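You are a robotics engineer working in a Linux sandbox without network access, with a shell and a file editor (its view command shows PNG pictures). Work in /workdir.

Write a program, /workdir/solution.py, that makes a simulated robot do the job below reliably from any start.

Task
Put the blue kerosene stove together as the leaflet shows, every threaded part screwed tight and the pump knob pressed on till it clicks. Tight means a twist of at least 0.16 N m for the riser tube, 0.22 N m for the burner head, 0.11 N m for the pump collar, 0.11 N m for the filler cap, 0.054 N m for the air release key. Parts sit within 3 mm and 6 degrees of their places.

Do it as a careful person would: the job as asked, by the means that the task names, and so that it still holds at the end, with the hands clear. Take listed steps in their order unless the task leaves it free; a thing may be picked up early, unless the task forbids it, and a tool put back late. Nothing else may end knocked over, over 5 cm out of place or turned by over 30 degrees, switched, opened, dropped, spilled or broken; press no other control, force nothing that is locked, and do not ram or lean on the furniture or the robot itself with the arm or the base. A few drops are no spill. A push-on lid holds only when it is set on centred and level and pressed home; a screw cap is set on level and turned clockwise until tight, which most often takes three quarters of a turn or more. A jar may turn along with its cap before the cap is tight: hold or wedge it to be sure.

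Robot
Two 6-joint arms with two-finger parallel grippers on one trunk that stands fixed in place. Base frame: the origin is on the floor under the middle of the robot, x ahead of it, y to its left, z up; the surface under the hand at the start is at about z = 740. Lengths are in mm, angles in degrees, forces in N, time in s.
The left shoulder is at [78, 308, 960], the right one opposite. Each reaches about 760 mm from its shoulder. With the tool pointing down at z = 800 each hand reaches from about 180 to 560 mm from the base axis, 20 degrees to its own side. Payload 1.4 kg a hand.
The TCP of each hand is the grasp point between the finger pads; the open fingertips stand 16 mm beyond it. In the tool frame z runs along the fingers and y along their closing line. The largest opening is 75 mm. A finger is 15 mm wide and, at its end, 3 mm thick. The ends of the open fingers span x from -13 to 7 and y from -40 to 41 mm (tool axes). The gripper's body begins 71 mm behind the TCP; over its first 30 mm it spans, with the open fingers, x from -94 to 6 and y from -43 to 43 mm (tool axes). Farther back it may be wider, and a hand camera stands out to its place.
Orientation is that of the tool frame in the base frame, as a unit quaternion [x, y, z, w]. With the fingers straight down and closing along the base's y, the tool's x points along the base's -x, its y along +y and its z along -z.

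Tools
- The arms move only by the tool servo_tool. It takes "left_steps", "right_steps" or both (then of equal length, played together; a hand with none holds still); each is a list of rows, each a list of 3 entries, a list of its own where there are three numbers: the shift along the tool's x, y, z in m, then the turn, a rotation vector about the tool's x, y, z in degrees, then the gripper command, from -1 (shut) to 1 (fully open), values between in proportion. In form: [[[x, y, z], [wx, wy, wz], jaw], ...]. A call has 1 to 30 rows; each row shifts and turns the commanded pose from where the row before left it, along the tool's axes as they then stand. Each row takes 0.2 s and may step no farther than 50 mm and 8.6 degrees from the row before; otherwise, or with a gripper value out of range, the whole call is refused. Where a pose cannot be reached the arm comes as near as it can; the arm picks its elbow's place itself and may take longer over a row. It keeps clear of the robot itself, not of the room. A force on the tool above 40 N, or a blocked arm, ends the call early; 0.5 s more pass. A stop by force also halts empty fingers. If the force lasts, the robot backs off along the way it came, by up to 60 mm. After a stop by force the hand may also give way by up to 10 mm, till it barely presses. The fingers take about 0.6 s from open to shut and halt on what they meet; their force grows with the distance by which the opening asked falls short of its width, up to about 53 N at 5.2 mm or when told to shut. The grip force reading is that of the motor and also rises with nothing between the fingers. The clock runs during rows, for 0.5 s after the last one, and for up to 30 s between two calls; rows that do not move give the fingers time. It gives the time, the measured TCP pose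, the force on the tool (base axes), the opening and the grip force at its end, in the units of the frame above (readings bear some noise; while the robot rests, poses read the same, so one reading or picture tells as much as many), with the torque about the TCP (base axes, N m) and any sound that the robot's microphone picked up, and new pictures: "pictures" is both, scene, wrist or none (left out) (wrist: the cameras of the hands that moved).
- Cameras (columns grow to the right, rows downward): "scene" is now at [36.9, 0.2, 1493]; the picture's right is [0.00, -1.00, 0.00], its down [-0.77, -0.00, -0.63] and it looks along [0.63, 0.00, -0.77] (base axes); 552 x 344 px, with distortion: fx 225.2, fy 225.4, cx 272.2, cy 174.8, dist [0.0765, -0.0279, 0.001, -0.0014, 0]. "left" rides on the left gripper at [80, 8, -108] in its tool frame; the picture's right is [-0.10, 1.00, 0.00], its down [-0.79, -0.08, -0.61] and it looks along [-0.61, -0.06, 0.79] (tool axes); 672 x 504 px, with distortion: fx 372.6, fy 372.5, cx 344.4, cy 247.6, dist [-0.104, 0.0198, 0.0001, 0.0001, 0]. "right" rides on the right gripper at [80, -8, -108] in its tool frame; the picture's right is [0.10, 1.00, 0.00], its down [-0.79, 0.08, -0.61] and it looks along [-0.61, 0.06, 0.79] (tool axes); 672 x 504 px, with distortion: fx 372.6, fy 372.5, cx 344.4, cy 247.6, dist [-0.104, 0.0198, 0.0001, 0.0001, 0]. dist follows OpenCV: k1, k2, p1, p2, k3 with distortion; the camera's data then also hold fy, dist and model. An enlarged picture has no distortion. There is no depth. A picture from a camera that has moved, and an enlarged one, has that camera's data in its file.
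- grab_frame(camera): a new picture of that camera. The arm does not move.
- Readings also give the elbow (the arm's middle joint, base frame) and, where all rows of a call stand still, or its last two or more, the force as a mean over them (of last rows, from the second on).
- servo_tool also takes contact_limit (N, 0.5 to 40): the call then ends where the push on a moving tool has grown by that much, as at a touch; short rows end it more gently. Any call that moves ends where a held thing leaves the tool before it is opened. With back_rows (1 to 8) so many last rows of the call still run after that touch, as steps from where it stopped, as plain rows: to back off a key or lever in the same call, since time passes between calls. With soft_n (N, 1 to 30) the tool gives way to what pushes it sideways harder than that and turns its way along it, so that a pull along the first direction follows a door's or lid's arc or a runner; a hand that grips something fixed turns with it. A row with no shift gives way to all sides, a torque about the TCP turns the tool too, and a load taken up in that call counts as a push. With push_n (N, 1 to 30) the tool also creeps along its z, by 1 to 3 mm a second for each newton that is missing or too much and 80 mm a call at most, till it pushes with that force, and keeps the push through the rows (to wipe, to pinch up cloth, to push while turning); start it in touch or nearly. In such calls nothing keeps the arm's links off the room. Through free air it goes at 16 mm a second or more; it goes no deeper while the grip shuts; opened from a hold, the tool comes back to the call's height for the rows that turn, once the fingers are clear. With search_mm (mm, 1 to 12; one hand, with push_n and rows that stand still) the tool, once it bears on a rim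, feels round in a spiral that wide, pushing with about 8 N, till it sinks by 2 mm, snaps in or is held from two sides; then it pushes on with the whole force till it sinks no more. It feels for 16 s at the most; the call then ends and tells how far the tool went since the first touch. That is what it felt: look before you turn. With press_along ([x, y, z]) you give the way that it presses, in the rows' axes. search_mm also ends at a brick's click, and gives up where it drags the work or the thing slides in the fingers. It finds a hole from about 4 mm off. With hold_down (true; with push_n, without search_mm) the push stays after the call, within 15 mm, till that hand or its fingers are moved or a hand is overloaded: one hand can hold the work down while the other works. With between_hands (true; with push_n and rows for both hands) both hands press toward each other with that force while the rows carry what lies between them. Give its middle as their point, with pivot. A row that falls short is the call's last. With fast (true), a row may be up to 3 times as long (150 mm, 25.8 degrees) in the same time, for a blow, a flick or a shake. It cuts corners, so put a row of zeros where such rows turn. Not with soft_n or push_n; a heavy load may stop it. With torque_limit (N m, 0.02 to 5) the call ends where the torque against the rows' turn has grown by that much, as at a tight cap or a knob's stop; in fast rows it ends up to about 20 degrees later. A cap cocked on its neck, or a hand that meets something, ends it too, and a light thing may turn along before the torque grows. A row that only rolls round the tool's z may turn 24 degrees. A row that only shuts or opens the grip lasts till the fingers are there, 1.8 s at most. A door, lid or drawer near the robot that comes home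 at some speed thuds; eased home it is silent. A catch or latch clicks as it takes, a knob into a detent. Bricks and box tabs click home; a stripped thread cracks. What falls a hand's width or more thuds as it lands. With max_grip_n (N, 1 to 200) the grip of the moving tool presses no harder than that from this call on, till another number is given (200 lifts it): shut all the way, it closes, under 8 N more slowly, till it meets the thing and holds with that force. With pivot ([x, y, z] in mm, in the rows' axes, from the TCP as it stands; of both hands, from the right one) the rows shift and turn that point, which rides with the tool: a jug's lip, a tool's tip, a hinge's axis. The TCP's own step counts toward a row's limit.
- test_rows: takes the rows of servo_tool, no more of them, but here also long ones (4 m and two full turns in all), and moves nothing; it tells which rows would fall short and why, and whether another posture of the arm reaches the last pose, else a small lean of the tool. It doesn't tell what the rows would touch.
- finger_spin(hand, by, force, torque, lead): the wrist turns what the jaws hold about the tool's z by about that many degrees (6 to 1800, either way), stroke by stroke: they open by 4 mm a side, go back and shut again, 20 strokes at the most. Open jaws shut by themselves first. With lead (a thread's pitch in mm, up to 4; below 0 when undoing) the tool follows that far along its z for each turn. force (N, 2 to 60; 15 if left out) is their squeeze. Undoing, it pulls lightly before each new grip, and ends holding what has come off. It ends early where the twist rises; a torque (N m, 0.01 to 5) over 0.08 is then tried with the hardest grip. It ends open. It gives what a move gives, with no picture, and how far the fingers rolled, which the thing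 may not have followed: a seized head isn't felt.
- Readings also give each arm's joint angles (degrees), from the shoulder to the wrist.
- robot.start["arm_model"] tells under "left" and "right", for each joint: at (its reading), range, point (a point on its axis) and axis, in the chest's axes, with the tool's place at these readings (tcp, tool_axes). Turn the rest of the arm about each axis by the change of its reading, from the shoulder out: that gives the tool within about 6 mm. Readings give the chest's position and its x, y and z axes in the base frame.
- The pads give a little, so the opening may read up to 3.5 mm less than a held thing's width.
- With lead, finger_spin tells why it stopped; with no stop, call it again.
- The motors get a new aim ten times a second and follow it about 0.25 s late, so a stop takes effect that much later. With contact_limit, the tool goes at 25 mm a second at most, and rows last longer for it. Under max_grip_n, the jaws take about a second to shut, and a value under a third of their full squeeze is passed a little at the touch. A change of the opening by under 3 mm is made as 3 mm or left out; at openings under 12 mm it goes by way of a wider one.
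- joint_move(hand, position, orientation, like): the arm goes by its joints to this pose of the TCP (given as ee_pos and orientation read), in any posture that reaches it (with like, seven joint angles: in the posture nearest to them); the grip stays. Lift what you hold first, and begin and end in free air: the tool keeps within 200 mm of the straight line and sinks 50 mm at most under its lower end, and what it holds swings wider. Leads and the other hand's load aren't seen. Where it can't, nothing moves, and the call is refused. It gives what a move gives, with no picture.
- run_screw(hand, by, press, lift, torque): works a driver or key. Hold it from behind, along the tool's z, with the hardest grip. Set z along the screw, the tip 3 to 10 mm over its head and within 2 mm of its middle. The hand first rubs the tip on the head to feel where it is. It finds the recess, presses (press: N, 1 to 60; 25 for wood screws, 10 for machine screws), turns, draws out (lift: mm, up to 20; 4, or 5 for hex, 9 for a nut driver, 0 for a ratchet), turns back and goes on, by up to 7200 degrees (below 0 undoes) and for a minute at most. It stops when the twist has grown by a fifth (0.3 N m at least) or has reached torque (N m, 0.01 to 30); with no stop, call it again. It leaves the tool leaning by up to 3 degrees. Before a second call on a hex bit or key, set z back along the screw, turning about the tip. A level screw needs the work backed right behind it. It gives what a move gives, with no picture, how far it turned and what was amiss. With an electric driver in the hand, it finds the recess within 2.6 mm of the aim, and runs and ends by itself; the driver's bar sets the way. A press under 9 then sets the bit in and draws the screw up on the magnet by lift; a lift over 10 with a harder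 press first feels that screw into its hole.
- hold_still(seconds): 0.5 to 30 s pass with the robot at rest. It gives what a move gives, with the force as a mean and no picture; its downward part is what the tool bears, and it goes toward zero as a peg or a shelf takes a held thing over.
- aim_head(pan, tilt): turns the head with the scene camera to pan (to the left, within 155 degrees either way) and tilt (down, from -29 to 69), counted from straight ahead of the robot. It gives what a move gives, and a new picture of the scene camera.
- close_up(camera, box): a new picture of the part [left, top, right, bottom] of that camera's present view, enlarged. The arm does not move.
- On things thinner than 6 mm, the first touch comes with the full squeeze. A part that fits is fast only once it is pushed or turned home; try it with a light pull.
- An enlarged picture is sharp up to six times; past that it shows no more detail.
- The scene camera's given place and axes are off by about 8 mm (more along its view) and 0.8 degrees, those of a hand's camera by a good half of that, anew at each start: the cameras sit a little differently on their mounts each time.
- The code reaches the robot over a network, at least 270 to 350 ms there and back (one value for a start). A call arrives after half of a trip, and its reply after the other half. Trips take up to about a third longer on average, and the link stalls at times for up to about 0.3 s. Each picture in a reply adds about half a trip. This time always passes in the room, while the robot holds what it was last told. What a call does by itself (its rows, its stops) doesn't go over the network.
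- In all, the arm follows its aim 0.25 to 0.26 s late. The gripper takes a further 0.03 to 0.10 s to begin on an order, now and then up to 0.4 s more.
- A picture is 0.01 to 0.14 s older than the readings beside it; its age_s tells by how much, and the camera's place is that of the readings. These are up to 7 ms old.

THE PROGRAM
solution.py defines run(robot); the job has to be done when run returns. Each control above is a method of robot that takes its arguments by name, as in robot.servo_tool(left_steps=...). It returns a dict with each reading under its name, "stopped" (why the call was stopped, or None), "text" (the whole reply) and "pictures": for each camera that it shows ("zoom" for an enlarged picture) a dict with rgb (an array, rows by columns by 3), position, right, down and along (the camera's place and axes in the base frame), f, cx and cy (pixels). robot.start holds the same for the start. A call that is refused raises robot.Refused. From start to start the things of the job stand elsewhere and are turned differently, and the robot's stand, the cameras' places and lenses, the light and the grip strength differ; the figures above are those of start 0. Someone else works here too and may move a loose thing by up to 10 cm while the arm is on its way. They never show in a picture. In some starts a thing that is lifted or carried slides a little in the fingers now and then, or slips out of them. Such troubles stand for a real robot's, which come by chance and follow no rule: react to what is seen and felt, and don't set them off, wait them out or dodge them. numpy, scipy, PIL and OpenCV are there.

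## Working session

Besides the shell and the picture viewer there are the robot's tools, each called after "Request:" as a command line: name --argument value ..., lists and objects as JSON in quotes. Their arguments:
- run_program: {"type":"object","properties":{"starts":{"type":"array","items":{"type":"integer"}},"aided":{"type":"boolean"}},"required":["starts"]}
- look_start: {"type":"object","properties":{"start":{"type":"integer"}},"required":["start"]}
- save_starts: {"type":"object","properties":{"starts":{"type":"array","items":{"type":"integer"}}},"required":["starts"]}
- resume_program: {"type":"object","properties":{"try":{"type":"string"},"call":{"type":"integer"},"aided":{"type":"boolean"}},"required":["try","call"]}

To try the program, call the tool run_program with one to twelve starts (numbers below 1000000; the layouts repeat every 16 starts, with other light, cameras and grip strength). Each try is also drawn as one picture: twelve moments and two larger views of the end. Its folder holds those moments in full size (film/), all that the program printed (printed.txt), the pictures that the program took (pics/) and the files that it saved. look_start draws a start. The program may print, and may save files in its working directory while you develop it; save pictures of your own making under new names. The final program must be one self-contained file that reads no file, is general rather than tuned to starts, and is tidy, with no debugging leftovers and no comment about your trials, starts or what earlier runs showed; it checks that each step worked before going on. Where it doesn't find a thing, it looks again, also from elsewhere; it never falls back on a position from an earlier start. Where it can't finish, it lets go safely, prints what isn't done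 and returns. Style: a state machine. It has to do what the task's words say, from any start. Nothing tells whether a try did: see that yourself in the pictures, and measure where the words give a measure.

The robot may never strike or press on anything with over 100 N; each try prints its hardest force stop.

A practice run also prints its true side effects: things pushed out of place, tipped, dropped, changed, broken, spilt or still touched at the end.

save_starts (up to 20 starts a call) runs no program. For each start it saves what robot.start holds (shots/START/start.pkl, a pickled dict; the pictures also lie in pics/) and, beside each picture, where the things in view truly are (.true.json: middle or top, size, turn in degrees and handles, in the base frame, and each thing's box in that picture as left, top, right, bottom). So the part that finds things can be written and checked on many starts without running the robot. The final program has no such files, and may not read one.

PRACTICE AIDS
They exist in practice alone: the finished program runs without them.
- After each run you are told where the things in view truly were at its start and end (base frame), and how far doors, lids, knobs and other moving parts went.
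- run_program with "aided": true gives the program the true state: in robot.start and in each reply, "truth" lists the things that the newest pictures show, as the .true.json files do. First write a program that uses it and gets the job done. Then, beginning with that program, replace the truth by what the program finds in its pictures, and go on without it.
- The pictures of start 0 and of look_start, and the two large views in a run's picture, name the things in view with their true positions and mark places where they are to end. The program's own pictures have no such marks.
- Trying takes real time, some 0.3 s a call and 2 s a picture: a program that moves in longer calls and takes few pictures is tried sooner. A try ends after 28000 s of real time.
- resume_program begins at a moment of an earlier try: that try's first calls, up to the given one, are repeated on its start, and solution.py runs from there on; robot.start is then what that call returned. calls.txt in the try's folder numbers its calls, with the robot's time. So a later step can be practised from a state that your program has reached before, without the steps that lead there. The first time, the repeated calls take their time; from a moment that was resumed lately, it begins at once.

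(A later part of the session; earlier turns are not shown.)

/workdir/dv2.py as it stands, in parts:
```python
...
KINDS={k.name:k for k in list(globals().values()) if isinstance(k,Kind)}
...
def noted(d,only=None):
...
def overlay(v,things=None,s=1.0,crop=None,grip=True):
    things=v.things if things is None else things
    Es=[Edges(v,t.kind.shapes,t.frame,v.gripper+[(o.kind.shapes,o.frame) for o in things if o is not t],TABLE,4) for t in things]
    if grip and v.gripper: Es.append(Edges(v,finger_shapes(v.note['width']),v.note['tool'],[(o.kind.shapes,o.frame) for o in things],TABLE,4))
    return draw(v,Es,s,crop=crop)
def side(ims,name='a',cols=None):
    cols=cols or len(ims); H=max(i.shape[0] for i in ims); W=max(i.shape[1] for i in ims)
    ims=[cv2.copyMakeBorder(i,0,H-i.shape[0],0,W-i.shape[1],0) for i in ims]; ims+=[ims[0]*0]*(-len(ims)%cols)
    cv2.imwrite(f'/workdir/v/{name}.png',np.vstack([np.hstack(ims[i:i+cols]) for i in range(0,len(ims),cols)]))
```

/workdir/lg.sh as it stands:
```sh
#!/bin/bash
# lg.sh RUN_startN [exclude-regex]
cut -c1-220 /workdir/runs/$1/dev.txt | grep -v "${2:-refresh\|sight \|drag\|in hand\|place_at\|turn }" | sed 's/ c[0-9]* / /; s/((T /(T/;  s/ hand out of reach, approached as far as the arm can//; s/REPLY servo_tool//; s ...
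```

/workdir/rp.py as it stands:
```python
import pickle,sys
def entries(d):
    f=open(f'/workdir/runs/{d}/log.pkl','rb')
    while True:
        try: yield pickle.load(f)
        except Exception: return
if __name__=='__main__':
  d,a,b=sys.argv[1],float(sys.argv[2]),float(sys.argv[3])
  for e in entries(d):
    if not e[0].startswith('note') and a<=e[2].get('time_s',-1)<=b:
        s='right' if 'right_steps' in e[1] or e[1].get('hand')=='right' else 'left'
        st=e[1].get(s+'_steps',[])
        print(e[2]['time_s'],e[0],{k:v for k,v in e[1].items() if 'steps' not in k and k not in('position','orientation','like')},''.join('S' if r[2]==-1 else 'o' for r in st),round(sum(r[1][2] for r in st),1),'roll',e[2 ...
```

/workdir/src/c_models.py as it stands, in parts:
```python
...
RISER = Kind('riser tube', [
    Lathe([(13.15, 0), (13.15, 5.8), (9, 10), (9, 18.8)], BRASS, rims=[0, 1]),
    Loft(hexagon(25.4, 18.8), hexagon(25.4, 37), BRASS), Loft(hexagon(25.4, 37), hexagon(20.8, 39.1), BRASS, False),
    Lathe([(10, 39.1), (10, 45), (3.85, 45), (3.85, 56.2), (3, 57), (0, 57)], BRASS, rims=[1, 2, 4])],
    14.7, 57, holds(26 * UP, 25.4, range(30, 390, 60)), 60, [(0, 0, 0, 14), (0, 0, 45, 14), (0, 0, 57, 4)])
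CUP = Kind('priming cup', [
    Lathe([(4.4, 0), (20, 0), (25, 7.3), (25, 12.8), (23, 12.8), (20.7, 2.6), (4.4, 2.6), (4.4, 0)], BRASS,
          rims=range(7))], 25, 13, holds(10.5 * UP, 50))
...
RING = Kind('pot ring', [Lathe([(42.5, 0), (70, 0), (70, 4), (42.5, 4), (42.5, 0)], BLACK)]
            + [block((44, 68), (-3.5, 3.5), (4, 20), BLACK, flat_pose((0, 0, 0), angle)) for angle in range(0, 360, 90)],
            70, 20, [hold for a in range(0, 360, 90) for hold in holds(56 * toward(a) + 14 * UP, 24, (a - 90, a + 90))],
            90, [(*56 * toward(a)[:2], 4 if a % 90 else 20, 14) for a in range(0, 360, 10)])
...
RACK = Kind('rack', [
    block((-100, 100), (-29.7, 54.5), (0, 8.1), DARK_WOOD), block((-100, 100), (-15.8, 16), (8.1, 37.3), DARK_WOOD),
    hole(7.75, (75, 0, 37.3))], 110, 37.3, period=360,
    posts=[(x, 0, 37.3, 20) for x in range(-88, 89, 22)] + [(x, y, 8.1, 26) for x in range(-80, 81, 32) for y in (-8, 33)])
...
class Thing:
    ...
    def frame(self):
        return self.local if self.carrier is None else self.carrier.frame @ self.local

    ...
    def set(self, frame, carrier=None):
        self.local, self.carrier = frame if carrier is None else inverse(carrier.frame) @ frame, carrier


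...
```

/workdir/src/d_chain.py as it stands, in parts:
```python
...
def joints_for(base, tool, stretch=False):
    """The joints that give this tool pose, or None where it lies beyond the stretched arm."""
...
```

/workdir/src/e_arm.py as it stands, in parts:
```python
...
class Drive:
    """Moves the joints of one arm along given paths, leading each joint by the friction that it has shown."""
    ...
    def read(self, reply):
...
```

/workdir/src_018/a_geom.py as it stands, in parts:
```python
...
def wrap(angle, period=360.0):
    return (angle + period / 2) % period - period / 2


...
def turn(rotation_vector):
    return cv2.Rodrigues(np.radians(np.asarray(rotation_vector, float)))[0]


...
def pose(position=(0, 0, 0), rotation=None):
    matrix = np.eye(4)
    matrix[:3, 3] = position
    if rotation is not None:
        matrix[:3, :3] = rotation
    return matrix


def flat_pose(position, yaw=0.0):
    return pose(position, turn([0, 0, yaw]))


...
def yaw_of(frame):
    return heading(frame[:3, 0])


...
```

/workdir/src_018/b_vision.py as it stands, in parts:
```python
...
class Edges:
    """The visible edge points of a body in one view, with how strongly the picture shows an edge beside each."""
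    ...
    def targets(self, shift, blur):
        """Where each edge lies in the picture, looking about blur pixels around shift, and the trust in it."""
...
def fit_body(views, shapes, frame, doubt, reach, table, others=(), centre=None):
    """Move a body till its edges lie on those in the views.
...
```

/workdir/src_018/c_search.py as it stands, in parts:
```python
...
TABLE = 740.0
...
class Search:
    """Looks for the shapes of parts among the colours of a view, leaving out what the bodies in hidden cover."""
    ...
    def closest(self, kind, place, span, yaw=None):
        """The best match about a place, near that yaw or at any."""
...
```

```bash
cd /workdir; cat > pa.py <<'EOF'
import sys,numpy as np
sys.path[:0]=['/workdir/src']
from e_arm import *
from rp import entries
np.set_printoptions(precision=2,suppress=True,linewidth=200)
d,a,b=sys.argv[1],float(sys.argv[2]),float(sys.argv[3]); side=sys.argv[4] if len(sys.argv)>4 else 'right'
class R: pass
for e in entries(d):
    if e[0]=='start': r=R(); r.start=e[2]; D=Drive(r,side); aim=D.aim; continue
    if e[0].startswith('note') or side+'_ee_pos' not in e[2]: continue
    if e[0]=='joint_move' and e[1]['hand']==side: aim=pose(e[1]['position'],Rotation.from_quat(e[1]['orientation']).as_matrix())
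    seq=[]
    for sh,w,j in e[1].get(side+'_steps',[]): aim=aim@pose(np.array(sh)*1000,turn(w)); seq.append(joints_for(D.base,aim,True))
    D.read(e[2])
    if a<=e[2].get('time_s',-1)<=b and seq: print(e[2]['time_s'],len(seq),'q',D.joints,'lead',seq[-1]-D.joints,'last',seq[-1]-seq[max(-4,-len(seq))],e[2][side+'_ee_pos'])
EOF
python3 pa.py 021_start325 222 234; echo; python3 pa.py 021_start327 409 420; echo;  python3 pa.py 021_start328 220 234; echo; python3 pa.py 021_start328 567 578
```

```text
224.5 12 q [-17.68  63.82  44.51  70.4  -21.59  82.9 ] lead [ 0.11  0.58 -0.25  0.43 -0.84  0.67] last [0. 0. 0. 0. 0. 0.] [538.1, -474.1, 811.5]
227.9 5 q [-18.89  60.99  54.19  66.31 -21.58  88.6 ] lead [-0.37 -2.14  0.76 -0.88 -0.82  0.74] last [-0.44 -1.07  2.95 -0.73 -1.72  1.18] [517.7, -478.1, 793.3]
230.0 6 q [-20.56  61.18  58.55  58.96 -21.61  86.91] lead [-0.36  2.03 -0.09 -0.08 -0.99 -0.34] last [-0.53  0.46  0.75 -1.02 -0.19 -0.28] [518.3, -493.7, 773.0]
231.4 2 q [-20.57  62.91  58.51  59.3  -21.67  87.08] lead [-0.35  1.58 -1.54  1.13 -1.06  0.88] last [0. 0. 0. 0. 0. 0.] [511.6, -491.5, 758.9]
232.7 2 q [-20.6   62.67  57.3   60.05 -21.71  87.42] lead [-0.31 -2.05 -1.12  0.88 -1.01  0.79] last [0. 0. 0. 0. 0. 0.] [515.8, -493.5, 766.0]

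411.0 25 q [-24.42  43.53  83.22  50.52   3.29  74.81] lead [-0.04  0.49  0.86 -0.92  0.87  0.96] last [0. 0. 0. 0. 0. 0.] [476.4, -432.1, 814.9]
414.7 4 q [-24.78  43.07  87.5   46.51   3.19  76.28] lead [-0.66 -2.19  0.44 -0.65 -0.27  0.72] last [-0.51 -0.41  1.92 -1.19  0.06  0.46] [469.4, -431.8, 801.1]
417.0 6 q [-24.91  45.69  89.43  40.33   3.12  76.1 ] lead [-0.67  1.68  0.36 -0.45 -0.18 -0.8 ] last [-0.3   0.96  0.37 -0.96  0.01  0.05] [474.0, -435.3, 775.2]
418.3 2 q [-25.56  47.02  89.11  40.99   3.14  76.08] lead [-0.55  1.3  -0.76  0.52 -0.2  -0.78] last [0. 0. 0. 0. 0. 0.] [467.9, -437.8, 766.9]
419.7 2 q [-25.59  47.03  89.06  40.9    3.13  76.01] lead [-0.52  1.28 -0.71  0.61 -0.19 -0.72] last [0. 0. 0. 0. 0. 0.] [468.4, -438.3, 767.0]

222.4 15 q [  3.97  56.33  57.56  52.01 -16.76  63.9 ] lead [-0.18  1.44 -0.7  -0.45 -1.11  0.66] last [0. 0. 0. 0. 0. 0.] [588.3, -273.3, 820.2]
225.7 4 q [  2.1   58.52  56.6   52.68 -17.22  66.38] lead [-0.25  1.68 -1.09  0.92 -1.25  0.87] last [-1.19  1.7  -0.92  0.37 -0.56  1.56] [587.1, -291.2, 805.4]
227.5 5 q [  0.74  62.63  57.02  48.5  -17.28  65.27] lead [-0.29  1.61 -1.15 -1.31 -1.23 -0.53] last [-0.8   2.22 -2.19 -1.83 -0.32 -0.49] [589.5, -304.2, 769.3]
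228.8 2 q [  0.75  62.74  56.45  47.52 -17.61  65.28] lead [-0.3   1.5  -0.73 -0.96 -1.13 -0.54] last [0. 0. 0. 0. 0. 0.] [596.3, -305.0, 771.7]
230.1 2 q [  0.74  62.82  57.88  47.87 -17.5   65.29] lead [-0.29 -1.34 -0.01  0.98  0.83 -0.54] last [0. 0. 0. 0. 0. 0.] [586.8, -304.9, 763.8]
231.4 2 q [  0.74  62.51  57.26  48.14 -17.4   65.27] lead [-0.29 -1.29 -1.28  0.97  1.08 -0.63] last [0. 0. 0. 0. 0. 0.] [590.0, -304.5, 769.4]
232.7 2 q [  0.74  62.52  56.38  48.46 -17.32  65.27] lead [-0.29 -1.29 -0.79  0.65  1.32 -0.63] last [0. 0. 0. 0. 0. 0.] [593.5, -304.3, 773.4]

569.2 17 q [-15.86  49.45  70.21  53.86   0.3    3.78] lead [ 0.37  1.41 -1.09  0.8  -0.03  0.72] last [0. 0. 0. 0. 0. 0.] [490.8, -418.3, 819.0]
572.6 4 q [-15.12  51.01  70.15  53.95   1.06   4.57] lead [ 0.4   1.95 -1.01  0.83  1.06  0.95] last [ 0.39  1.57 -0.06 -0.03  0.08  0.63] [489.2, -408.9, 807.8]
574.8 6 q [-15.06  54.98  73.33  48.6    0.8    5.  ] lead [ 0.44  1.89  0.11 -0.66 -0.19  0.79] last [ 0.44  1.82  0.74 -1.87  0.01  0.2 ] [481.6, -406.9, 764.6]
576.0 2 q [-15.02  55.61  72.18  48.45   0.83   4.98] lead [ 0.39  1.41 -0.63 -1.02 -0.45 -0.63] last [0. 0. 0. 0. 0. 0.] [486.9, -407.9, 764.0]
577.5 2 q [-15.01  55.61  72.19  48.41   0.79   4.88] lead [ 0.38  1.41 -0.64 -0.97 -0.41 -0.53] last [0. 0. 0. 0. 0. 0.] [487.0, -408.0, 763.9]
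```

```bash
cd /workdir; for n in 323 333 322 328; do echo == $n; ./lg.sh 021_start$n "refresh\|drag\|in hand\|turn " | grep -B1 -A3 "before left pot" | grep -v STATE | sed 's/ p\([0-9]*\) / \1 /' | cut -c1-135 | head -14; done; cat dv2.py | head -40
```

```text
== 323
367s 41 sight pot ring 6 [3 1 -.34 -.08 -.25 .04] .78 329
367s 41 before left pot ring 35 -14.1 [25.4 8 0 0 0 39.1]
367s 41 ===== pot ring
372s 42 sight pot ring 6 [.93 1.7 -1.4 -.63 -.31 -3.8] .85 269
372s 42 before left pot ring 28 37.2 [-5.6 8.5 0 0 0 -9.7]
378s 42 place_at ([1.3 -.58 -1.7])
380s 42 shut 0 [-2.4 -.92 -3.5] (T [-285.2 349.5] 0 20 10 0)
380s 42 SETBACK Trouble('the fingers stand at 0 mm instead of 24')
--
389s 43 sight pot ring 6 [-5 -3.9 1.4 -.02 -.07 .68] .85 324
389s 43 before left pot ring 28 -36.1 [.19 3.8 0 0 0 -2.3]
394s 43 place_at ([.66 1.9 .05])
396s 43 shut 0 [.39 1.5 -.06] (T [-285.2 349.5] 0 20 10 0)
396s 43 SETBACK Trouble('the fingers stand at 0 mm instead of 24')
== 333
401s 41 sight pot ring 6 [-.72 1.3 .39 -.34 -.19 -4.1] .99 311
401s 41 before left pot ring 10 -1.2 [-2.4 -2.2 0 0 0 -1.1]
411s 41 place_at ([-9.4 -.53 -13.6] [3.9 -.01 -.71] [5.1 .15 3.2] [4.5 .33 3.0] [-3.6 .22 1.9])
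413s 41 shut 26.2 [-3.7 -.65 2.0] (T [-270.6 259.1] 0 22 -14 1)
== 322
427s 43 sight pot ring 6 [-.34 -.22 -.01 -.16 -.31 -1.7] .79 329
427s 43 before left pot ring 35 9.3 [30.5 -1.9 0 0 0 40.3]
427s 43 ===== pot ring
431s 44 sight pot ring 6 [-4.1 -1.8 .60 .05 -.14 .01] .86 325
431s 44 before left pot ring 28 -21.1 [-1.9 1.4 0 0 0 3.0]
439s 44 place_at ([-.90 2.3 -1.7] [-4.7 -2.9 -1.4] [.36 .23 2.1])
441s 44 shut 24 [.59 1.3 2.4] (T [-368 315.0] 0 20 -2 0)
== 328
416s 43 sight pot ring 6 [-1 -.25 .69 .01 -.03 -.32] .99 335
416s 43 before left pot ring 0 -106 [-1.2 -.01 0 0 0 -.32]
423s 43 place_at ([-3.5 -1.4 -5.1] [-1.1 -.87 -.27])
424s 43 shut 22.6 [-.44 -.50 -.68] (T [-279.5 297.3] 0 20 16 0)
from dv import *
from k_fitting import *
import pickle,glob
KINDS={k.name:k for k in list(globals().values()) if isinstance(k,Kind)}
def loadd(d):
    out=[]
    with open(glob.glob(f'/workdir/runs/{d}')[0]+'/log.pkl','rb') as f:
        while True:
            try: out.append(pickle.load(f))
            except EOFError: return out
def noted(d,only=None):
    "views with the notes that follow them, by picture number"
    out={}; last=None; state=None
    for n,k,r in loadd(d):
        if 'truth' in r: state=r
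        for c,p in r.get('pictures',{}).items(): last=p
        if n=='note:view' and (only is None or last['n'] in only):
            v=View(rgb(last)); v.frame=k['frame']; v.note=k; v.state=state; v.n=last['n']
            v.gripper=[(gripper_shapes(k['width']),k['tool'])] if k.get('tool') is not None else []
            v.things=[Thing(KINDS[a],b) for a,b in k['things']]; out[last['n']]=v
    return out
def overlay(v,things=None,s=1.0,crop=None,grip=True):
    things=v.things if things is None else things
    Es=[Edges(v,t.kind.shapes,t.frame,v.gripper+[(o.kind.shapes,o.frame) for o in things if o is not t],TABLE,4) for t in things]
    if grip and v.gripper: Es.append(Edges(v,finger_shapes(v.note['width']),v.note['tool'],[(o.kind.shapes,o.frame) for o in things],TABLE,4))
    return draw(v,Es,s,crop=crop)
def side(ims,name='a',cols=None):
    cols=cols or len(ims); H=max(i.shape[0] for i in ims); W=max(i.shape[1] for i in ims)
    ims=[cv2.copyMakeBorder(i,0,H-i.shape[0],0,W-i.shape[1],0) for i in ims]; ims+=[ims[0]*0]*(-len(ims)%cols)
    cv2.imwrite(f'/workdir/v/{name}.png',np.vstack([np.hstack(ims[i:i+cols]) for i in range(0,len(ims),cols)]))
```

```bash
cd /workdir; python3 - <<'EOF'
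from dv2 import *
V=noted('021_start323',(41,42,43,44))
for n,v in V.items():
    r=[t for t in v.things if t.kind is RING][0]; T=[t for t in v.state['truth'] if t['name']=='pot ring']
    print(n,r.place,yaw_of(r.frame),T and (T[0]['centre'],T[0]['yaw']))
side([overlay(v,[t for t in v.things if t.kind in(RING,RACK)],1.0) for v in V.values()],cols=2)
EOF
```

```text
41 [660.97 355.18 740.  ] 14.999999999999998 ([665.0, 354.0, 750.0], -76.0)
42 [653.5  344.94 740.  ] 54.055344580967315 ([665.0, 354.0, 750.0], -76.0)
43 [654.49 346.68 740.  ] 44.374892086760916 ([665.0, 354.0, 750.0], -76.0)
44 [653.15 348.73 740.  ] 42.03707399238729 ([665.0, 354.0, 750.0], -76.0)
```

View /workdir/v/a.png

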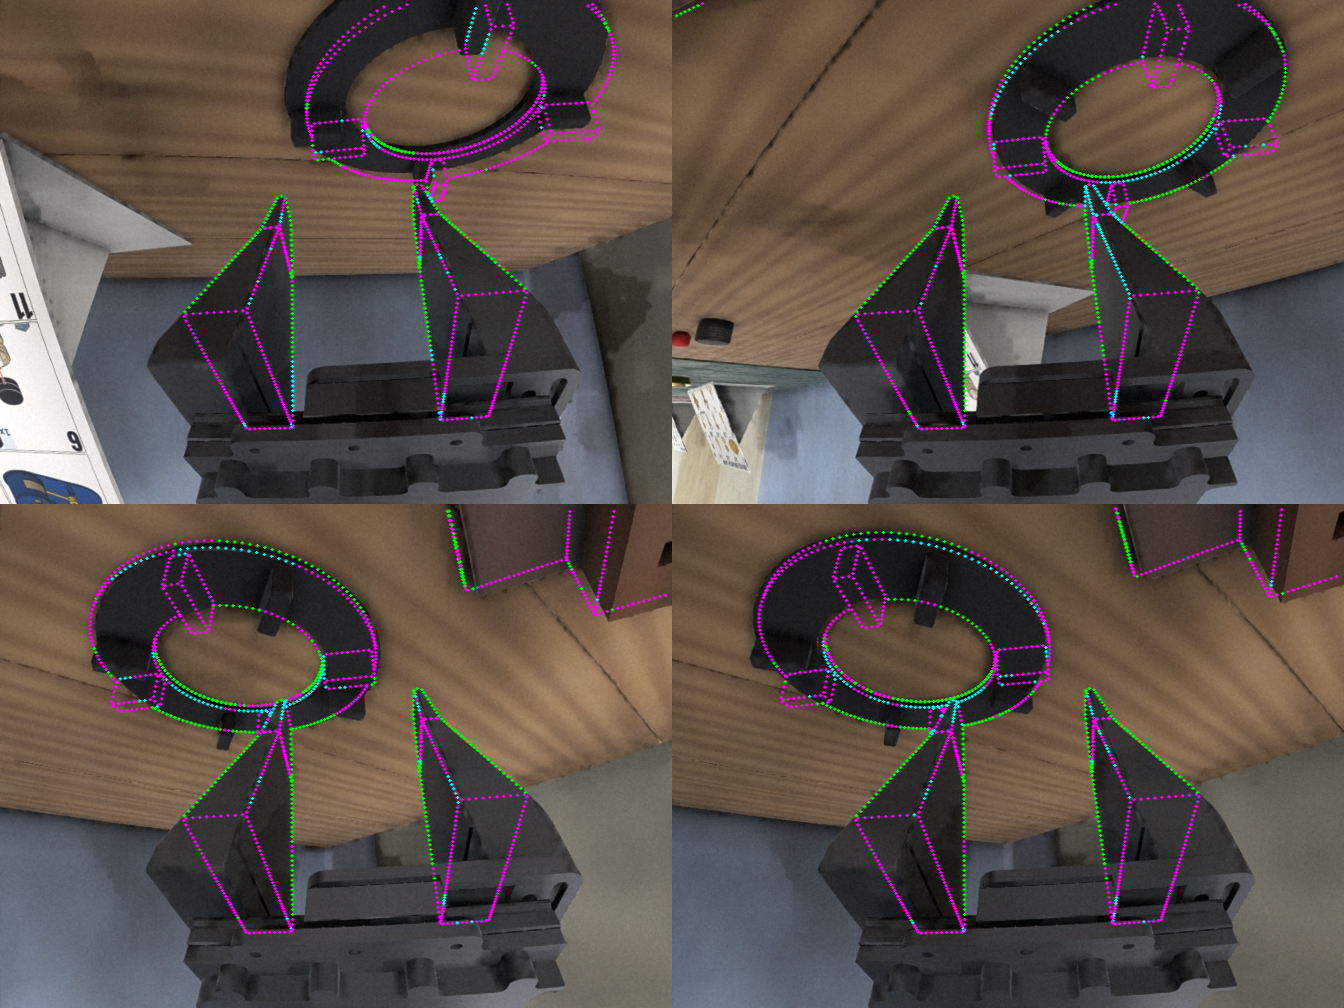

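```bash
cd /workdir; cat src/c_search.py; sed -n '/^class Edges/,$p' src/b_vision.py
```

```text
from c_models import *


# ---------------------------------------------------------------------------
# Searching a picture for parts that stand on the table
# ---------------------------------------------------------------------------

TABLE = 740.0
GOOD_MATCH = 0.6


def pixel_grid(middle, count, step):
    line = np.arange(-count, count + 1) * step
    return np.stack(np.meshgrid(line + middle[0], line + middle[1]), -1)


class Search:
    """Looks for the shapes of parts among the colours of a view, leaving out what the bodies in hidden cover."""

    def __init__(self, view, hidden):
        self.view = view
        pixels = np.stack(np.meshgrid(np.arange(2, view.width, 4), np.arange(2, view.height, 4)), -1)
        material = cast(hidden, view.eye, view.rays(pixels), TABLE)[1].reshape(pixels.shape[:2])
        clear = cv2.erode((material == WOOD).astype(np.float32), np.ones((3, 3)))
        self.clear = cv2.resize(clear, (view.width, view.height))
        self.clear[[0, -1]] = self.clear[:, [0, -1]] = 0

    def spots(self, kind):
        """Places on the table where a patch of the kind's colour shows, and how wide each patch is."""
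        mask = (self.view.likeness[kind.material] * self.clear > 0.5).astype(np.uint8)
        _, _, boxes, middles = cv2.connectedComponentsWithStats(cv2.morphologyEx(mask, cv2.MORPH_CLOSE, np.ones((3, 3))))
        for box, point in zip(boxes[1:], self.view.on_level(middles[1:], TABLE + kind.middle[2]) if mask.any() else ()):
            scale = norm(point - self.view.eye) / self.view.focal[0]
            if box[4] * scale ** 2 > 0.3 * kind.radius ** 2 and max(box[2:4]) * scale < 6 * kind.reach + 120:
                yield point - UP * kind.middle[2], max(box[2:4]) * scale

    def shows(self, thing):
        """Whether the thing would be in plain sight where it is thought to be."""
        middle, radius = apply(thing.frame, thing.kind.middle), thing.kind.radius
        points = middle + [0.7 * radius * toward(angle) for angle in range(0, 360, 45)]
        steep = unit(self.view.eye - middle)[2] > 0.55 and (middle - self.view.eye) @ self.view.frame[:3, 2] > 40
        return steep and sample(self.clear, self.view.project(points)).mean() > 0.8

    def match(self, kind, frame, span):
        """How well the kind matches at best within span of frame, and where."""
        view, middle = self.view, apply(frame, kind.middle)
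        centre, scale = view.project(middle), view.focal[0] / ((middle - view.eye) @ view.frame[:3, 2])
        step = kind.reach * scale / 22
        inner, outer = pixel_grid(centre, 28, step), pixel_grid(centre, 29 + int(span * scale / step), step)
        drawn = cast([(kind.shapes, frame)], view.eye, view.rays(inner), TABLE - 0.5)[1].reshape(inner.shape[:2])
        body = (drawn > WOOD).astype(np.float32)
        margin = 3 if step > 0.8 else 5
        ring = cv2.dilate(body, np.ones((margin + 4,) * 2)) - cv2.dilate(body, np.ones((margin,) * 2))
        clear = sample(self.clear, outer)

        def total(mask, material=None):
            image = clear if material is None else sample(view.likeness[material], outer) * clear
            return cv2.matchTemplate(image, mask.astype(np.float32), cv2.TM_CCORR)
        shown = {material: total(drawn == material) for material in set(np.unique(drawn)) & set(view.likeness) - {WOOD}}
        weights = {material: (np.maximum(area, 0) + 1) ** -0.5 for material, area in shown.items()}
        filled = sum(total(drawn == material, material) * weights[material] for material in shown)
        filled = filled / (sum(shown[material] * weights[material] for material in shown) + 0.1)
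        around = total(ring) + 1
        spilt = (0.6 * total(ring, kind.material) + 0.4 * (around - total(ring, WOOD))) / around
        share = total(body) / (body.sum() + 1)
        quality = (filled - spilt) * (0.85 + 0.15 * share) * (share > 0.45)
        best = np.array(np.unravel_index(quality.argmax(), quality.shape))
        found = view.on_level(centre + (best[::-1] - (len(quality) - 1) / 2) * step, middle[2])[0]
        return quality.max(), shifted(frame, found - middle)

    def closest(self, kind, place, span, yaw=None):
        """The best match about a place, near that yaw or at any."""
        yaws = np.arange(0, max(kind.period, 1), 15) if yaw is None else [yaw]
        trials = [flat_pose(place, yaw) @ pose(-kind.middle * (1, 1, 0)) for yaw in yaws]
        quality, frame = max((self.match(kind, trial, span) for trial in trials), key=lambda pair: pair[0])
        for spread in (6, 3) if kind.period else (0,):
            trials = [frame @ flat_pose((0, 0, 0), yaw) for yaw in {-spread, 0, spread}]
            quality, frame = max((self.match(kind, trial, 0.2 * kind.reach) for trial in trials), key=lambda pair: pair[0])
        return quality, frame

    def candidates(self, kind, near=None, within=150.0):
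        """Matches of the kind, the best first."""
        found = []
        for place, width in self.spots(kind):
            if (near is None or norm((place - near)[:2]) < within + width / 2) and 150 < place[0] < 950:
                found.append(self.closest(kind, place, max(width / 2 - kind.radius, 0) + 0.5 * kind.reach))
        return sorted(found, key=lambda pair: -pair[0])


def distinct(matches):
    """The best few matches, each at a place of its own."""
    kept = []
    for quality, frame in sorted(matches, key=lambda match: -match[0]):
        if all(norm(frame[:3, 3] - other[:3, 3]) > 18 for _, other in kept):
            kept.append((quality, frame))
    return kept[:3]


def share_out(offers, eye, taken=()):
    """The best choice of at most one match (quality, frame) per kind such that no two claim the same patch."""
    if not offers:
        return 0.0, {}
    (kind, matches), rest = offers[0], offers[1:]
    best = share_out(rest, eye, taken)
    for quality, frame in matches:
        middle = apply(frame, kind.middle)
        apart = [norm(np.cross(middle - other, unit(middle - eye))) > 0.6 * (kind.radius + radius)
                 for other, radius in taken]
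        if quality > GOOD_MATCH and all(apart):
            worth, chosen = share_out(rest, eye, (*taken, (middle, kind.radius)))
            if worth + quality - 0.3 > best[0]:
                best = worth + quality - 0.3, {**chosen, kind: frame}
    return best
class Edges:
    """The visible edge points of a body in one view, with how strongly the picture shows an edge beside each."""

    def __init__(self, view, shapes, frame, others, table, span, spacing=5.0):
        self.view = view
        eye = apply(inverse(frame), view.eye)
        parts = [s.edges(eye, max(spacing * norm(s.middle - eye) / view.focal[0], 0.3)) for s in shapes]
        local, tangents = (np.concatenate(column) for column in zip(*parts))
        points, tangents = apply(frame, local), tangents @ frame[:3, :3].T
        pixels = view.project(points)
        index = np.flatnonzero(view.holds(pixels, 3) & ((points - view.eye) @ view.frame[:3, 2] > 20))
        scene = [(shapes, frame)] + others
        sight = points[index] - view.eye
        depth, _ = cast(scene, view.eye, unit(sight), table - 0.5)
        self.index = index = index[depth > np.linalg.norm(sight, axis=1) - 0.5]
        self.local, self.pixels = local[index], pixels[index]
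        along = unit(view.project(points[index] + 0.2 * tangents[index]) - self.pixels)
        self.normals = np.c_[-along[:, 1], along[:, 0]]
        self.offsets = np.arange(-span, span + 0.01, 0.5 if span <= 8 else 1.0)
        self.strength = np.zeros((len(index), len(self.offsets)))
        self.outline = np.zeros(len(index), bool)
        if len(index):
            before, after = (cast(scene, view.eye, view.rays(self.pixels + side * self.normals), table)[1]
                             for side in (-1.5, 1.5))
            self.measure(along, before, after)

    def measure(self, along, before, after):
        line = self.pixels[:, None] + self.offsets[:, None] * self.normals[:, None]
        colours = sum(sample(self.view.smooth, line + shift * along[:, None]) for shift in (-1.5, 0, 1.5)) / 3
        step = self.offsets[1] - self.offsets[0]
        light = np.linalg.norm(colours, axis=2).mean(1, keepdims=True) + 25
        change = np.linalg.norm(np.gradient(colours, step, axis=1), axis=2) / light
        expected = np.nan_to_num(TONES[after] - TONES[before])
        contrast = expected ** 2 @ TONE_WEIGHTS
        self.outline = contrast > 0.02
        share = (np.gradient(tones_of(colours), step, axis=1) * (expected * TONE_WEIGHTS)[:, None]).sum(2)
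        share = np.maximum(share, 0) / np.maximum(contrast, 0.02)[:, None]
        directed = np.maximum(np.cbrt(change * share ** 2) * 0.7, 0.35 * change)
        self.strength = np.where(self.outline[:, None], directed, 0.5 * change)
        self.strength *= self.view.holds(line, 1)

    def shift(self, frame):
        """How far the points of the body at frame have moved across their edges, in pixels."""
        return ((self.view.project(apply(frame, self.local)) - self.pixels) * self.normals).sum(1)

    def targets(self, shift, blur):
        """Where each edge lies in the picture, looking about blur pixels around shift, and the trust in it."""
        window = np.exp(-0.5 * ((self.offsets - shift[:, None]) / blur) ** 2)
        peak = (self.strength * window).argmax(1)
        near = np.exp(-0.5 * ((self.offsets - self.offsets[peak, None]) / 1.5) ** 2) * self.strength ** 3 + 1e-15
        target = (near * self.offsets).sum(1) / near.sum(1)
        height = self.strength[np.arange(len(peak)), peak]
        return target, height ** 2 / (height ** 2 + 0.04 ** 2) * np.exp(-0.5 * ((target - shift) / blur) ** 2)


class Fit:
    """Result of fitting a body: its frame, how well each freedom is known, and the share of its outline seen."""

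    def __init__(self, frame, centre, information, support, count):
        self.frame, self.centre, self.information = frame, centre, information
        self.support, self.count = support, count


def fit_body(views, shapes, frame, doubt, reach, table, others=(), centre=None):
    """Move a body till its edges lie on those in the views.

    doubt holds the spread of the six freedoms about the first guess, reach is how far off it may be (mm).
    """
    first = frame
    centre = frame[:3, 3] if centre is None else centre
    prior = np.diag(1 / np.maximum(np.array(doubt, float), 1e-3) ** 2) if np.ndim(doubt) == 1 else np.linalg.inv(doubt)
    scales = [view.focal[0] / norm(centre - view.eye) for view in views]
    steps = [nudged(np.eye(4), 0.01 * axis, centre) for axis in np.eye(6)]
    while True:
        last = reach * max(scales) < 5
        blurs = [max(reach * scale * 0.6, 2.0) for scale in scales]
        sets = [Edges(view, shapes, frame, list(others), table, min(2.2 * blur + 1, 70), 5 if last else 7)
                for view, blur in zip(views, blurs)]
        for narrowing in (1.0, 0.85, 0.7, 0.6, 0.6):
            information, pull, seen, count = np.zeros((6, 6)), np.zeros(6), 0.0, 0
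            for edges, blur in zip(sets, blurs):
                if not len(edges.pixels):
                    continue
                shift = edges.shift(frame)
                target, trust = edges.targets(shift, blur * narrowing)
                slopes = np.array([edges.shift(step @ frame) - shift for step in steps]).T / 0.01
                weight = trust * np.where(edges.outline, 1.0, 0.4) / (blur * narrowing) ** 2
                information += slopes.T @ (slopes * weight[:, None])
                pull += slopes.T @ (weight * (target - shift))
                seen, count = seen + (trust[edges.outline] > 0.25).sum(), count + edges.outline.sum()
            gone = twist_between(pose(centre), frame @ inverse(first) @ pose(centre))
            frame = nudged(frame, np.linalg.solve(information + prior, pull - prior @ gone), centre)
        if last:
            return Fit(frame, centre, information, seen / max(count, 1), count)
        reach *= 0.4
```

```bash
cd /workdir; cat > yawt.py <<'EOF'
from dv2 import *
import time
def score(view,shapes,frame,others):
    e=Edges(view,shapes,frame,others,TABLE,3,3)
    return e.targets(np.zeros(len(e.pixels)),2.0)[1].mean() if len(e.pixels) else 0
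import re
for d in sorted(glob.glob('/workdir/runs/0[12][178]_start*')):
    d=d.split('/')[-1]
    try: L=open(f'/workdir/runs/{d}/dev.txt').read()
    except: continue
    want={int(m[1]):KINDS[m[2]] for m in re.finditer(r' p(\d+) sight (pot ring|air release key) ',L)}
    if not want: continue
    try: V=noted(d,set(want))
    except Exception as e: print(d,e); continue
    for n,v in V.items():
        k=want[n]; th=[t for t in v.things if t.kind is k]
        T=[t for t in v.state['truth'] if t['name']==k.name] if v.state else []
        if not th or not T: continue
        others=v.gripper+[(t.kind.shapes,t.frame) for t in v.things if t.kind is not k]
        s=Search(v,v.gripper); q,fr=s.closest(k,th[0].place,40)
        f=fit_body([v],k.shapes,fr,[5,5,2,1,1,5],6,TABLE,others)
        t0=time.time(); ys=np.arange(0,k.period,k.period/30); sc=np.array([score(v,k.shapes,f.frame@flat_pose((0,0,0),y),others) for y in ys])
        b=ys[sc.argmax()]; err=lambda y:round(wrap(y-T[0]['yaw'],k.period))
        far=abs(np.array([wrap(y-b,k.period) for y in ys]))>k.period/8
        print(d[:3],d[-3:],n,k.name[:3],'prior',err(yaw_of(th[0].frame)),'search',err(yaw_of(fr)),'fit',err(yaw_of(f.frame)),round(f.support,2),'scan',err(yaw_of(f.frame)+b),round(sc.max(),2),round(sc[far].max(),2),round(time.time()-t0,1))
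EOF
timeout 500 python3 yawt.py
```

```text
018 306 56 air prior 3 search 3 fit 2 1.0 scan 2 0.76 0.57 0.2
018 306 57 air prior 0 search -5 fit 0 0.73 scan 0 0.6 0.52 0.2
018 306 58 air prior 60 search 19 fit 4 0.92 scan -2 0.77 0.51 0.2
018 306 59 air prior -1 search 1 fit 1 1.0 scan 1 0.73 0.54 0.2
018 306 60 air prior 4 search 2 fit 2 1.0 scan 2 0.69 0.5 0.2
018 312 26 air prior 4 search -2 fit 1 0.89 scan 1 0.64 0.52 0.2
018 312 27 air prior 3 search -2 fit -1 1.0 scan -1 0.67 0.46 0.2
018 312 28 air prior -1 search 1 fit 0 1.0 scan 0 0.72 0.52 0.2
018 312 44 pot prior 0 search 3 fit -1 1.0 scan -1 0.7 0.6 0.4
018 312 60 air prior 5 search -4 fit -1 1.0 scan -1 0.71 0.5 0.2
018 312 61 air prior 0 search -4 fit -2 1.0 scan -2 0.74 0.55 0.2
018 312 62 air prior -2 search -1 fit -1 1.0 scan -1 0.75 0.54 0.2
018 312 63 air prior -1 search 2 fit -1 0.49 scan -1 0.56 0.38 0.2
021 321 35 air prior -3 search -3 fit -4 1.0 scan -4 0.82 0.62 0.2
021 321 36 air prior -5 search -3 fit -3 1.0 scan -3 0.79 0.6 0.2
021 322 27 air prior 3 search 0 fit 1 1.0 scan 1 0.72 0.51 0.2
021 322 43 pot prior 1 search 1 fit -1 0.99 scan -1 0.64 0.49 0.4
021 322 44 pot prior 41 search 1 fit 0 0.99 scan 0 0.65 0.54 0.4
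021 323 41 pot prior 1 search -2 fit -1 1.0 scan -1 0.66 0.48 0.4
021 323 42 pot prior 40 search -2 fit 0 0.99 scan 0 0.67 0.5 0.4
021 323 43 pot prior 30 search 1 fit 0 0.99 scan 0 0.68 0.56 0.4
021 323 44 pot prior 28 search -2 fit 0 0.99 scan 0 0.68 0.55 0.4
021 325 27 air prior 6 search 0 fit -1 1.0 scan -1 0.74 0.55 0.2
021 327 34 air prior 5 search 2 fit 2 1.0 scan -4 0.73 0.54 0.2
021 327 35 air prior 4 search 0 fit 2 1.0 scan -4 0.77 0.56 0.2
021 328 27 air prior 4 search 4 fit 0 1.0 scan 0 0.68 0.47 0.2
021 328 43 pot prior 0 search 0 fit 0 0.99 scan 0 0.71 0.6 0.4
021 328 53 air prior 0 search 2 fit -1 1.0 scan -1 0.78 0.58 0.2
021 333 41 pot prior -1 search 2 fit -2 0.99 scan -2 0.66 0.55 0.4
```

```bash
cd /workdir; for x in "324 185 215" "330 165 200"; do set -- $x; echo == $1; ./lg.sh 021_start$1 "refresh\|drag\|in hand\|turn " | awk -v a=$2 -v b=$3 '{t=$1+0} t>=a&&t<=b' | grep -v STATE | cut -c1-150; done; python3 rp.py 021_start324 192 206 | cut -c1-200;  python3 rp.py 021_start330 176 190 | cut -c1-200; ./lg.sh 021_start324 | awk '$1+0>=760' | grep -v "STATE\|wrist\|shove" | cut -c1-130
```

```text
== 324
188s p27 sight filler cap 6 [-.64 -.34 .70 -.04 .06 .03] 1 62
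188s p27 before left filler cap 20 -3.3 [.39 1.1 0 0 0 0]
195s p27 place_at ([-1.9 .78 -2.0] [-.80 -.65 -.95])
196s p27 shut 31.5 [-.41 -1.5 -.87] (T [-425.7 81.0] 0 24 36 0)
199s p27  {'stopped': 'stopped in row 6 (left hand): the held thing left the tool; the commanded pose is now the measured one', 'stopped in row 6 (lef
200s p27 SETBACK Trouble('the fingers stand at 0 mm instead of 33')
205s p27 ===== riser tube
212s p28 sight riser tube 6 [.18 -.46 .64 -.19 -.03 -2.4] 1 72
212s p28 before right riser tube 0 20.1 [5.2 -6 0 0 0 .69]
== 330
172s p25 sight outer burner cap 6 [.57 0 -.95 -.10 -.03 .02] 1 75
172s p25 before right outer burner cap 28 5.4 [-13.7 -9.7 0 0 0 0]
178s p25 place_at ([.13 1.1 -4.9] [-1.5 .24 .34])
179s p25 shut 39.4 [-2.2 -.10 .26] (T [300.4 283.2] 0 28 -14 0)
184s p25  {'stopped': 'stopped in row 5 (right hand): the held thing left the tool; the commanded pose is now the measured one', 'stopped in row 5 (ri
185s p25 SETBACK Trouble('the fingers stand at 0 mm instead of 41.4')
191s p25 ===== riser tube
194s p26 sight riser tube 6 [.70 1.6 -.69 .11 .14 -1.3] 1 76
194s p26 before right riser tube 0 -13.4 [.53 7.5 0 0 0 -7.4]
200s p26 place_at ([-.84 .88 -.83])
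193.5 servo_tool {'fast': False} oooooo 0.1 roll 3.0 w 58.8 0.1 F [-5.3, -4.1, 2.5]  
194.7 servo_tool {} oo -0.2 roll 2.9 w 58.8 0.0 F [-0.3, -1.1, 4.2]  
196.1 servo_tool {} SS 0.0 roll 2.8 w 31.5 53.1 F [0.0, -1.1, 5.5]  
198.6 servo_tool {'fast': False} SSSSSSS -0.7 roll 3.0 w 0.0 40.5 F [-0.2, 1.4, 0.3]  stopped in row 6 (left hand): the held thing left the tool; the comman
199.6 joint_move {'hand': 'left'}  0 roll 3.0 w 0.0 40.4 F [-2.1, -0.5, -1.0]  
201.2 servo_tool {} Soo 0.0 roll 3.0 w 22.0 0.0 F [-2.9, -1.4, -0.6]  
203.2 servo_tool {'fast': False} oooooo 0.4 roll 2.9 w 22.0 0.1 F [0.1, 0.5, -4.1]  
204.2 servo_tool {'max_grip_n': 200} o 0.0 roll 2.9 w 22.0 0.0 F [1.4, -0.4, -3.5]  
205.2 servo_tool {'max_grip_n': 200} o 0.0 roll -1.8 w 61.6 0.1 F [-0.1, 0.3, 0.9]  
176.5 servo_tool {'fast': False} oooooo -0.1 roll 4.2 w 67.0 0.0 F [-11.3, 0.1, 2.2]  
177.7 servo_tool {} oo 1.1 roll 4.3 w 67.0 0.1 F [-10.5, -1.3, 1.5]  
179.3 servo_tool {} SS 0.0 roll 4.4 w 39.4 54.5 F [-11.4, -0.6, 2.3]  
181.6 servo_tool {'fast': False} SSSSSSS -0.3 roll 4.5 w 39.4 54.8 F [9.9, 0.9, -3.9]  
184.1 servo_tool {'fast': True} SSSSSSSSSSSS 15.1 roll 1.1 w 0.0 40.6 F [-0.3, 0.4, -0.8]  stopped in row 5 (right hand): the held thing left the tool; the comma
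185.1 joint_move {'hand': 'right'}  0 roll 1.0 w 0.0 40.2 F [0.2, -0.3, -0.4]  
186.1 servo_tool {'max_grip_n': 200} o 0.0 roll -1.6 w 75.0 0.0 F [0.6, 0.3, -0.5]  
187.7 servo_tool {} Soo 0.1 roll 1.1 w 22.1 0.0 F [1.2, -0.5, 0.0]  
189.7 servo_tool {'fast': False} oooooo 0.4 roll 1.1 w 22.1 0.0 F [-0.8, -0.1, -4.8]  
763s p57 SITS outer burner cap [.03 .21 .64 3 3.7 .45] .96 219 (T [.29 .19] 112 140 35 0)
763s p57 ===== filler cap
763s p57 tight route -5
775s p62 ===== filler cap
794s p63 before left filler cap 20 -5 [-22.8 -2.1 0 0 0 0]
800s p64 before left filler cap 20 -3.3 [.20 1.4 0 0 0 0]
814s p64 shut 31.8 [-.36 -.05 -.41] (T [-421.3 83.6] 0 24 32 0)
830s p64 put filler cap [456.2 -72.7 740.0] (T[126.7 136.0] 0 24 -48 0))
830s p64 ===== filler cap
843s p65 before right filler cap 0 -37.7 [.77 -.20 0 0 0 0]
852s p65 CUT
```

```bash
cd /workdir; ./lg.sh 021_start324 "refresh\|drag\|turn " | awk '$1+0>=460 && $1+0<=545' | grep -v "STATE\|wrist\|shove" | cut -c1-150; echo; ./lg.sh 021_start320 "refresh\|drag\|turn " | awk '$1+0>=339 && $1+0<=416' | grep "in hand\|measured\|sight"| cut -c1-150; python3 - <<'EOF'
from dv2 import *
V=noted('021_start320',(33,34,35,36))
side([overlay(v,[t for t in v.things if t.kind in(CUP,RISER)],1.0) for v in V.values()],cols=2)
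EOF
```

```text
460s p39 sight tank 5 [-.42 .65 .85 -.09 .27 .08] .93 852
460s p39 SITS priming cup [-.04 .13 -.05 .31 .03 .38] .83 198 (T [.31 1.2] 75 88 42 0)
460s p39 ===== burner head
467s p40 sight burner head 6 [.04 .91 .74 -.03 -.18 -.02] 1 82
467s p40 before right burner head 0 5.3 [5 .18 0 0 0 0]
477s p40 place_at ([-2.4 .11 -.81] [2.4 -.82 2.3] [-2.9 -.26 -1.3] [-2.1 -.31 -1.6] [2.7 -.94 1.5])
478s p40 shut 48.6 [2.9 -.32 1.6] (T [415.7 134.0] -1 47 2 1)
480s p40 tip 6 0 [-.59 -.80 0] [51.1 43.1 70.1 61.7 -.44 5.0] (-120 90)
486s p42 in hand [1.4 -.94 -3.5 1.3 .17 .01] 1 222
486s p42 sight tank 5 [.30 .41 -.45 -.15 .17 -.03] .91 577
486s p42 measured [-3.8 -4.6 32.0] 6.1 48.6 (T [6.2 -4.9] 106 160 64 7)
486s p42 try 0
499s p42  landed [-2.6 -2.6 9.3] 6.5 48.6 (T [4.3 -1.9] 83 136 64 7)
508s p42  lower 3 2.5 [-1 .42 5.4] .30 48.6 (T [-.69 1.2] 83 129 64 0)
508s p42  VERDICT burner head True truly True
511s p42  stroke 90 h 5.4 tw 0.43 free 1 lag [0. 0. 0.] [.87 .09 6.8] .75 48.6 (T [-.69 1.2] 83 129 -26 0)
519s p42  stroke 300 h 5.2 tw 0.46 free 1 lag [ 0.3  0.  -4. ] [.35 .91 20.9] 1.2 48.3 (T [-.69 1.2] 82 128 123 0)
527s p42  stroke 510 h 4.6 tw 0.43 free 1 lag [ 1.1  0.  -4. ] [-.29 1.3 19.3] 1.1 48.3 (T [-.69 1.2] 81 127 -88 0)
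535s p42  stroke 720 h 4 tw 0.38 free 1 lag [ 1.5  0.  -4. ] [.18 .81 18.4] 1.2 48.3 (T [-.69 1.2] 81 127 61 0)
543s p42  stroke 930 h 3.4 tw 0.42 free 1 lag [ 0.9  0.  -4. ] [1.8 -.25 17.9] 1.7 48.3 (T [-.69 1.2] 80 126 -148 0)

339s p32 sight priming cup 6 [2.4 -.31 -3.6 .03 .36 .40] .97 89
353s p34 in hand [-.04 -.15 1 .77 .92 -.06] .66 248
353s p34 in hand [-3.9 .33 5.9 .46 -6.2 .14] .87 247
353s p34 in hand [.66 -.08 -1.8 .02 -.32 -.04] .87 262
353s p34 in hand [-2 .29 3.6 .59 -2 -.03] .77 243
353s p34 in hand [1.1 -.80 -.92 2.6 1.8 -.38] .65 257
353s p34 in hand [-2.2 .34 3.9 .61 -2.3 -.07] .80 243
353s p34 sight tank 5 [.26 -.46 -.15 -.25 -.22 .34] .86 497
353s p34 measured [-2.5 3.2 23.3] 15.4 47.2 (T [2.2 -6.8] 100 123 33 9)
403s p36 in hand [4.3 -.43 -6.9 -.38 3.8 -.07] .84 261
403s p36 sight tank 5 [-2.3 1.6 .62 .05 .18 .54] .87 564
403s p36 measured [-.94 -7.3 36.0] 6.3 46.8 (T [8.3 -2.0] 110 128 31 4)
```

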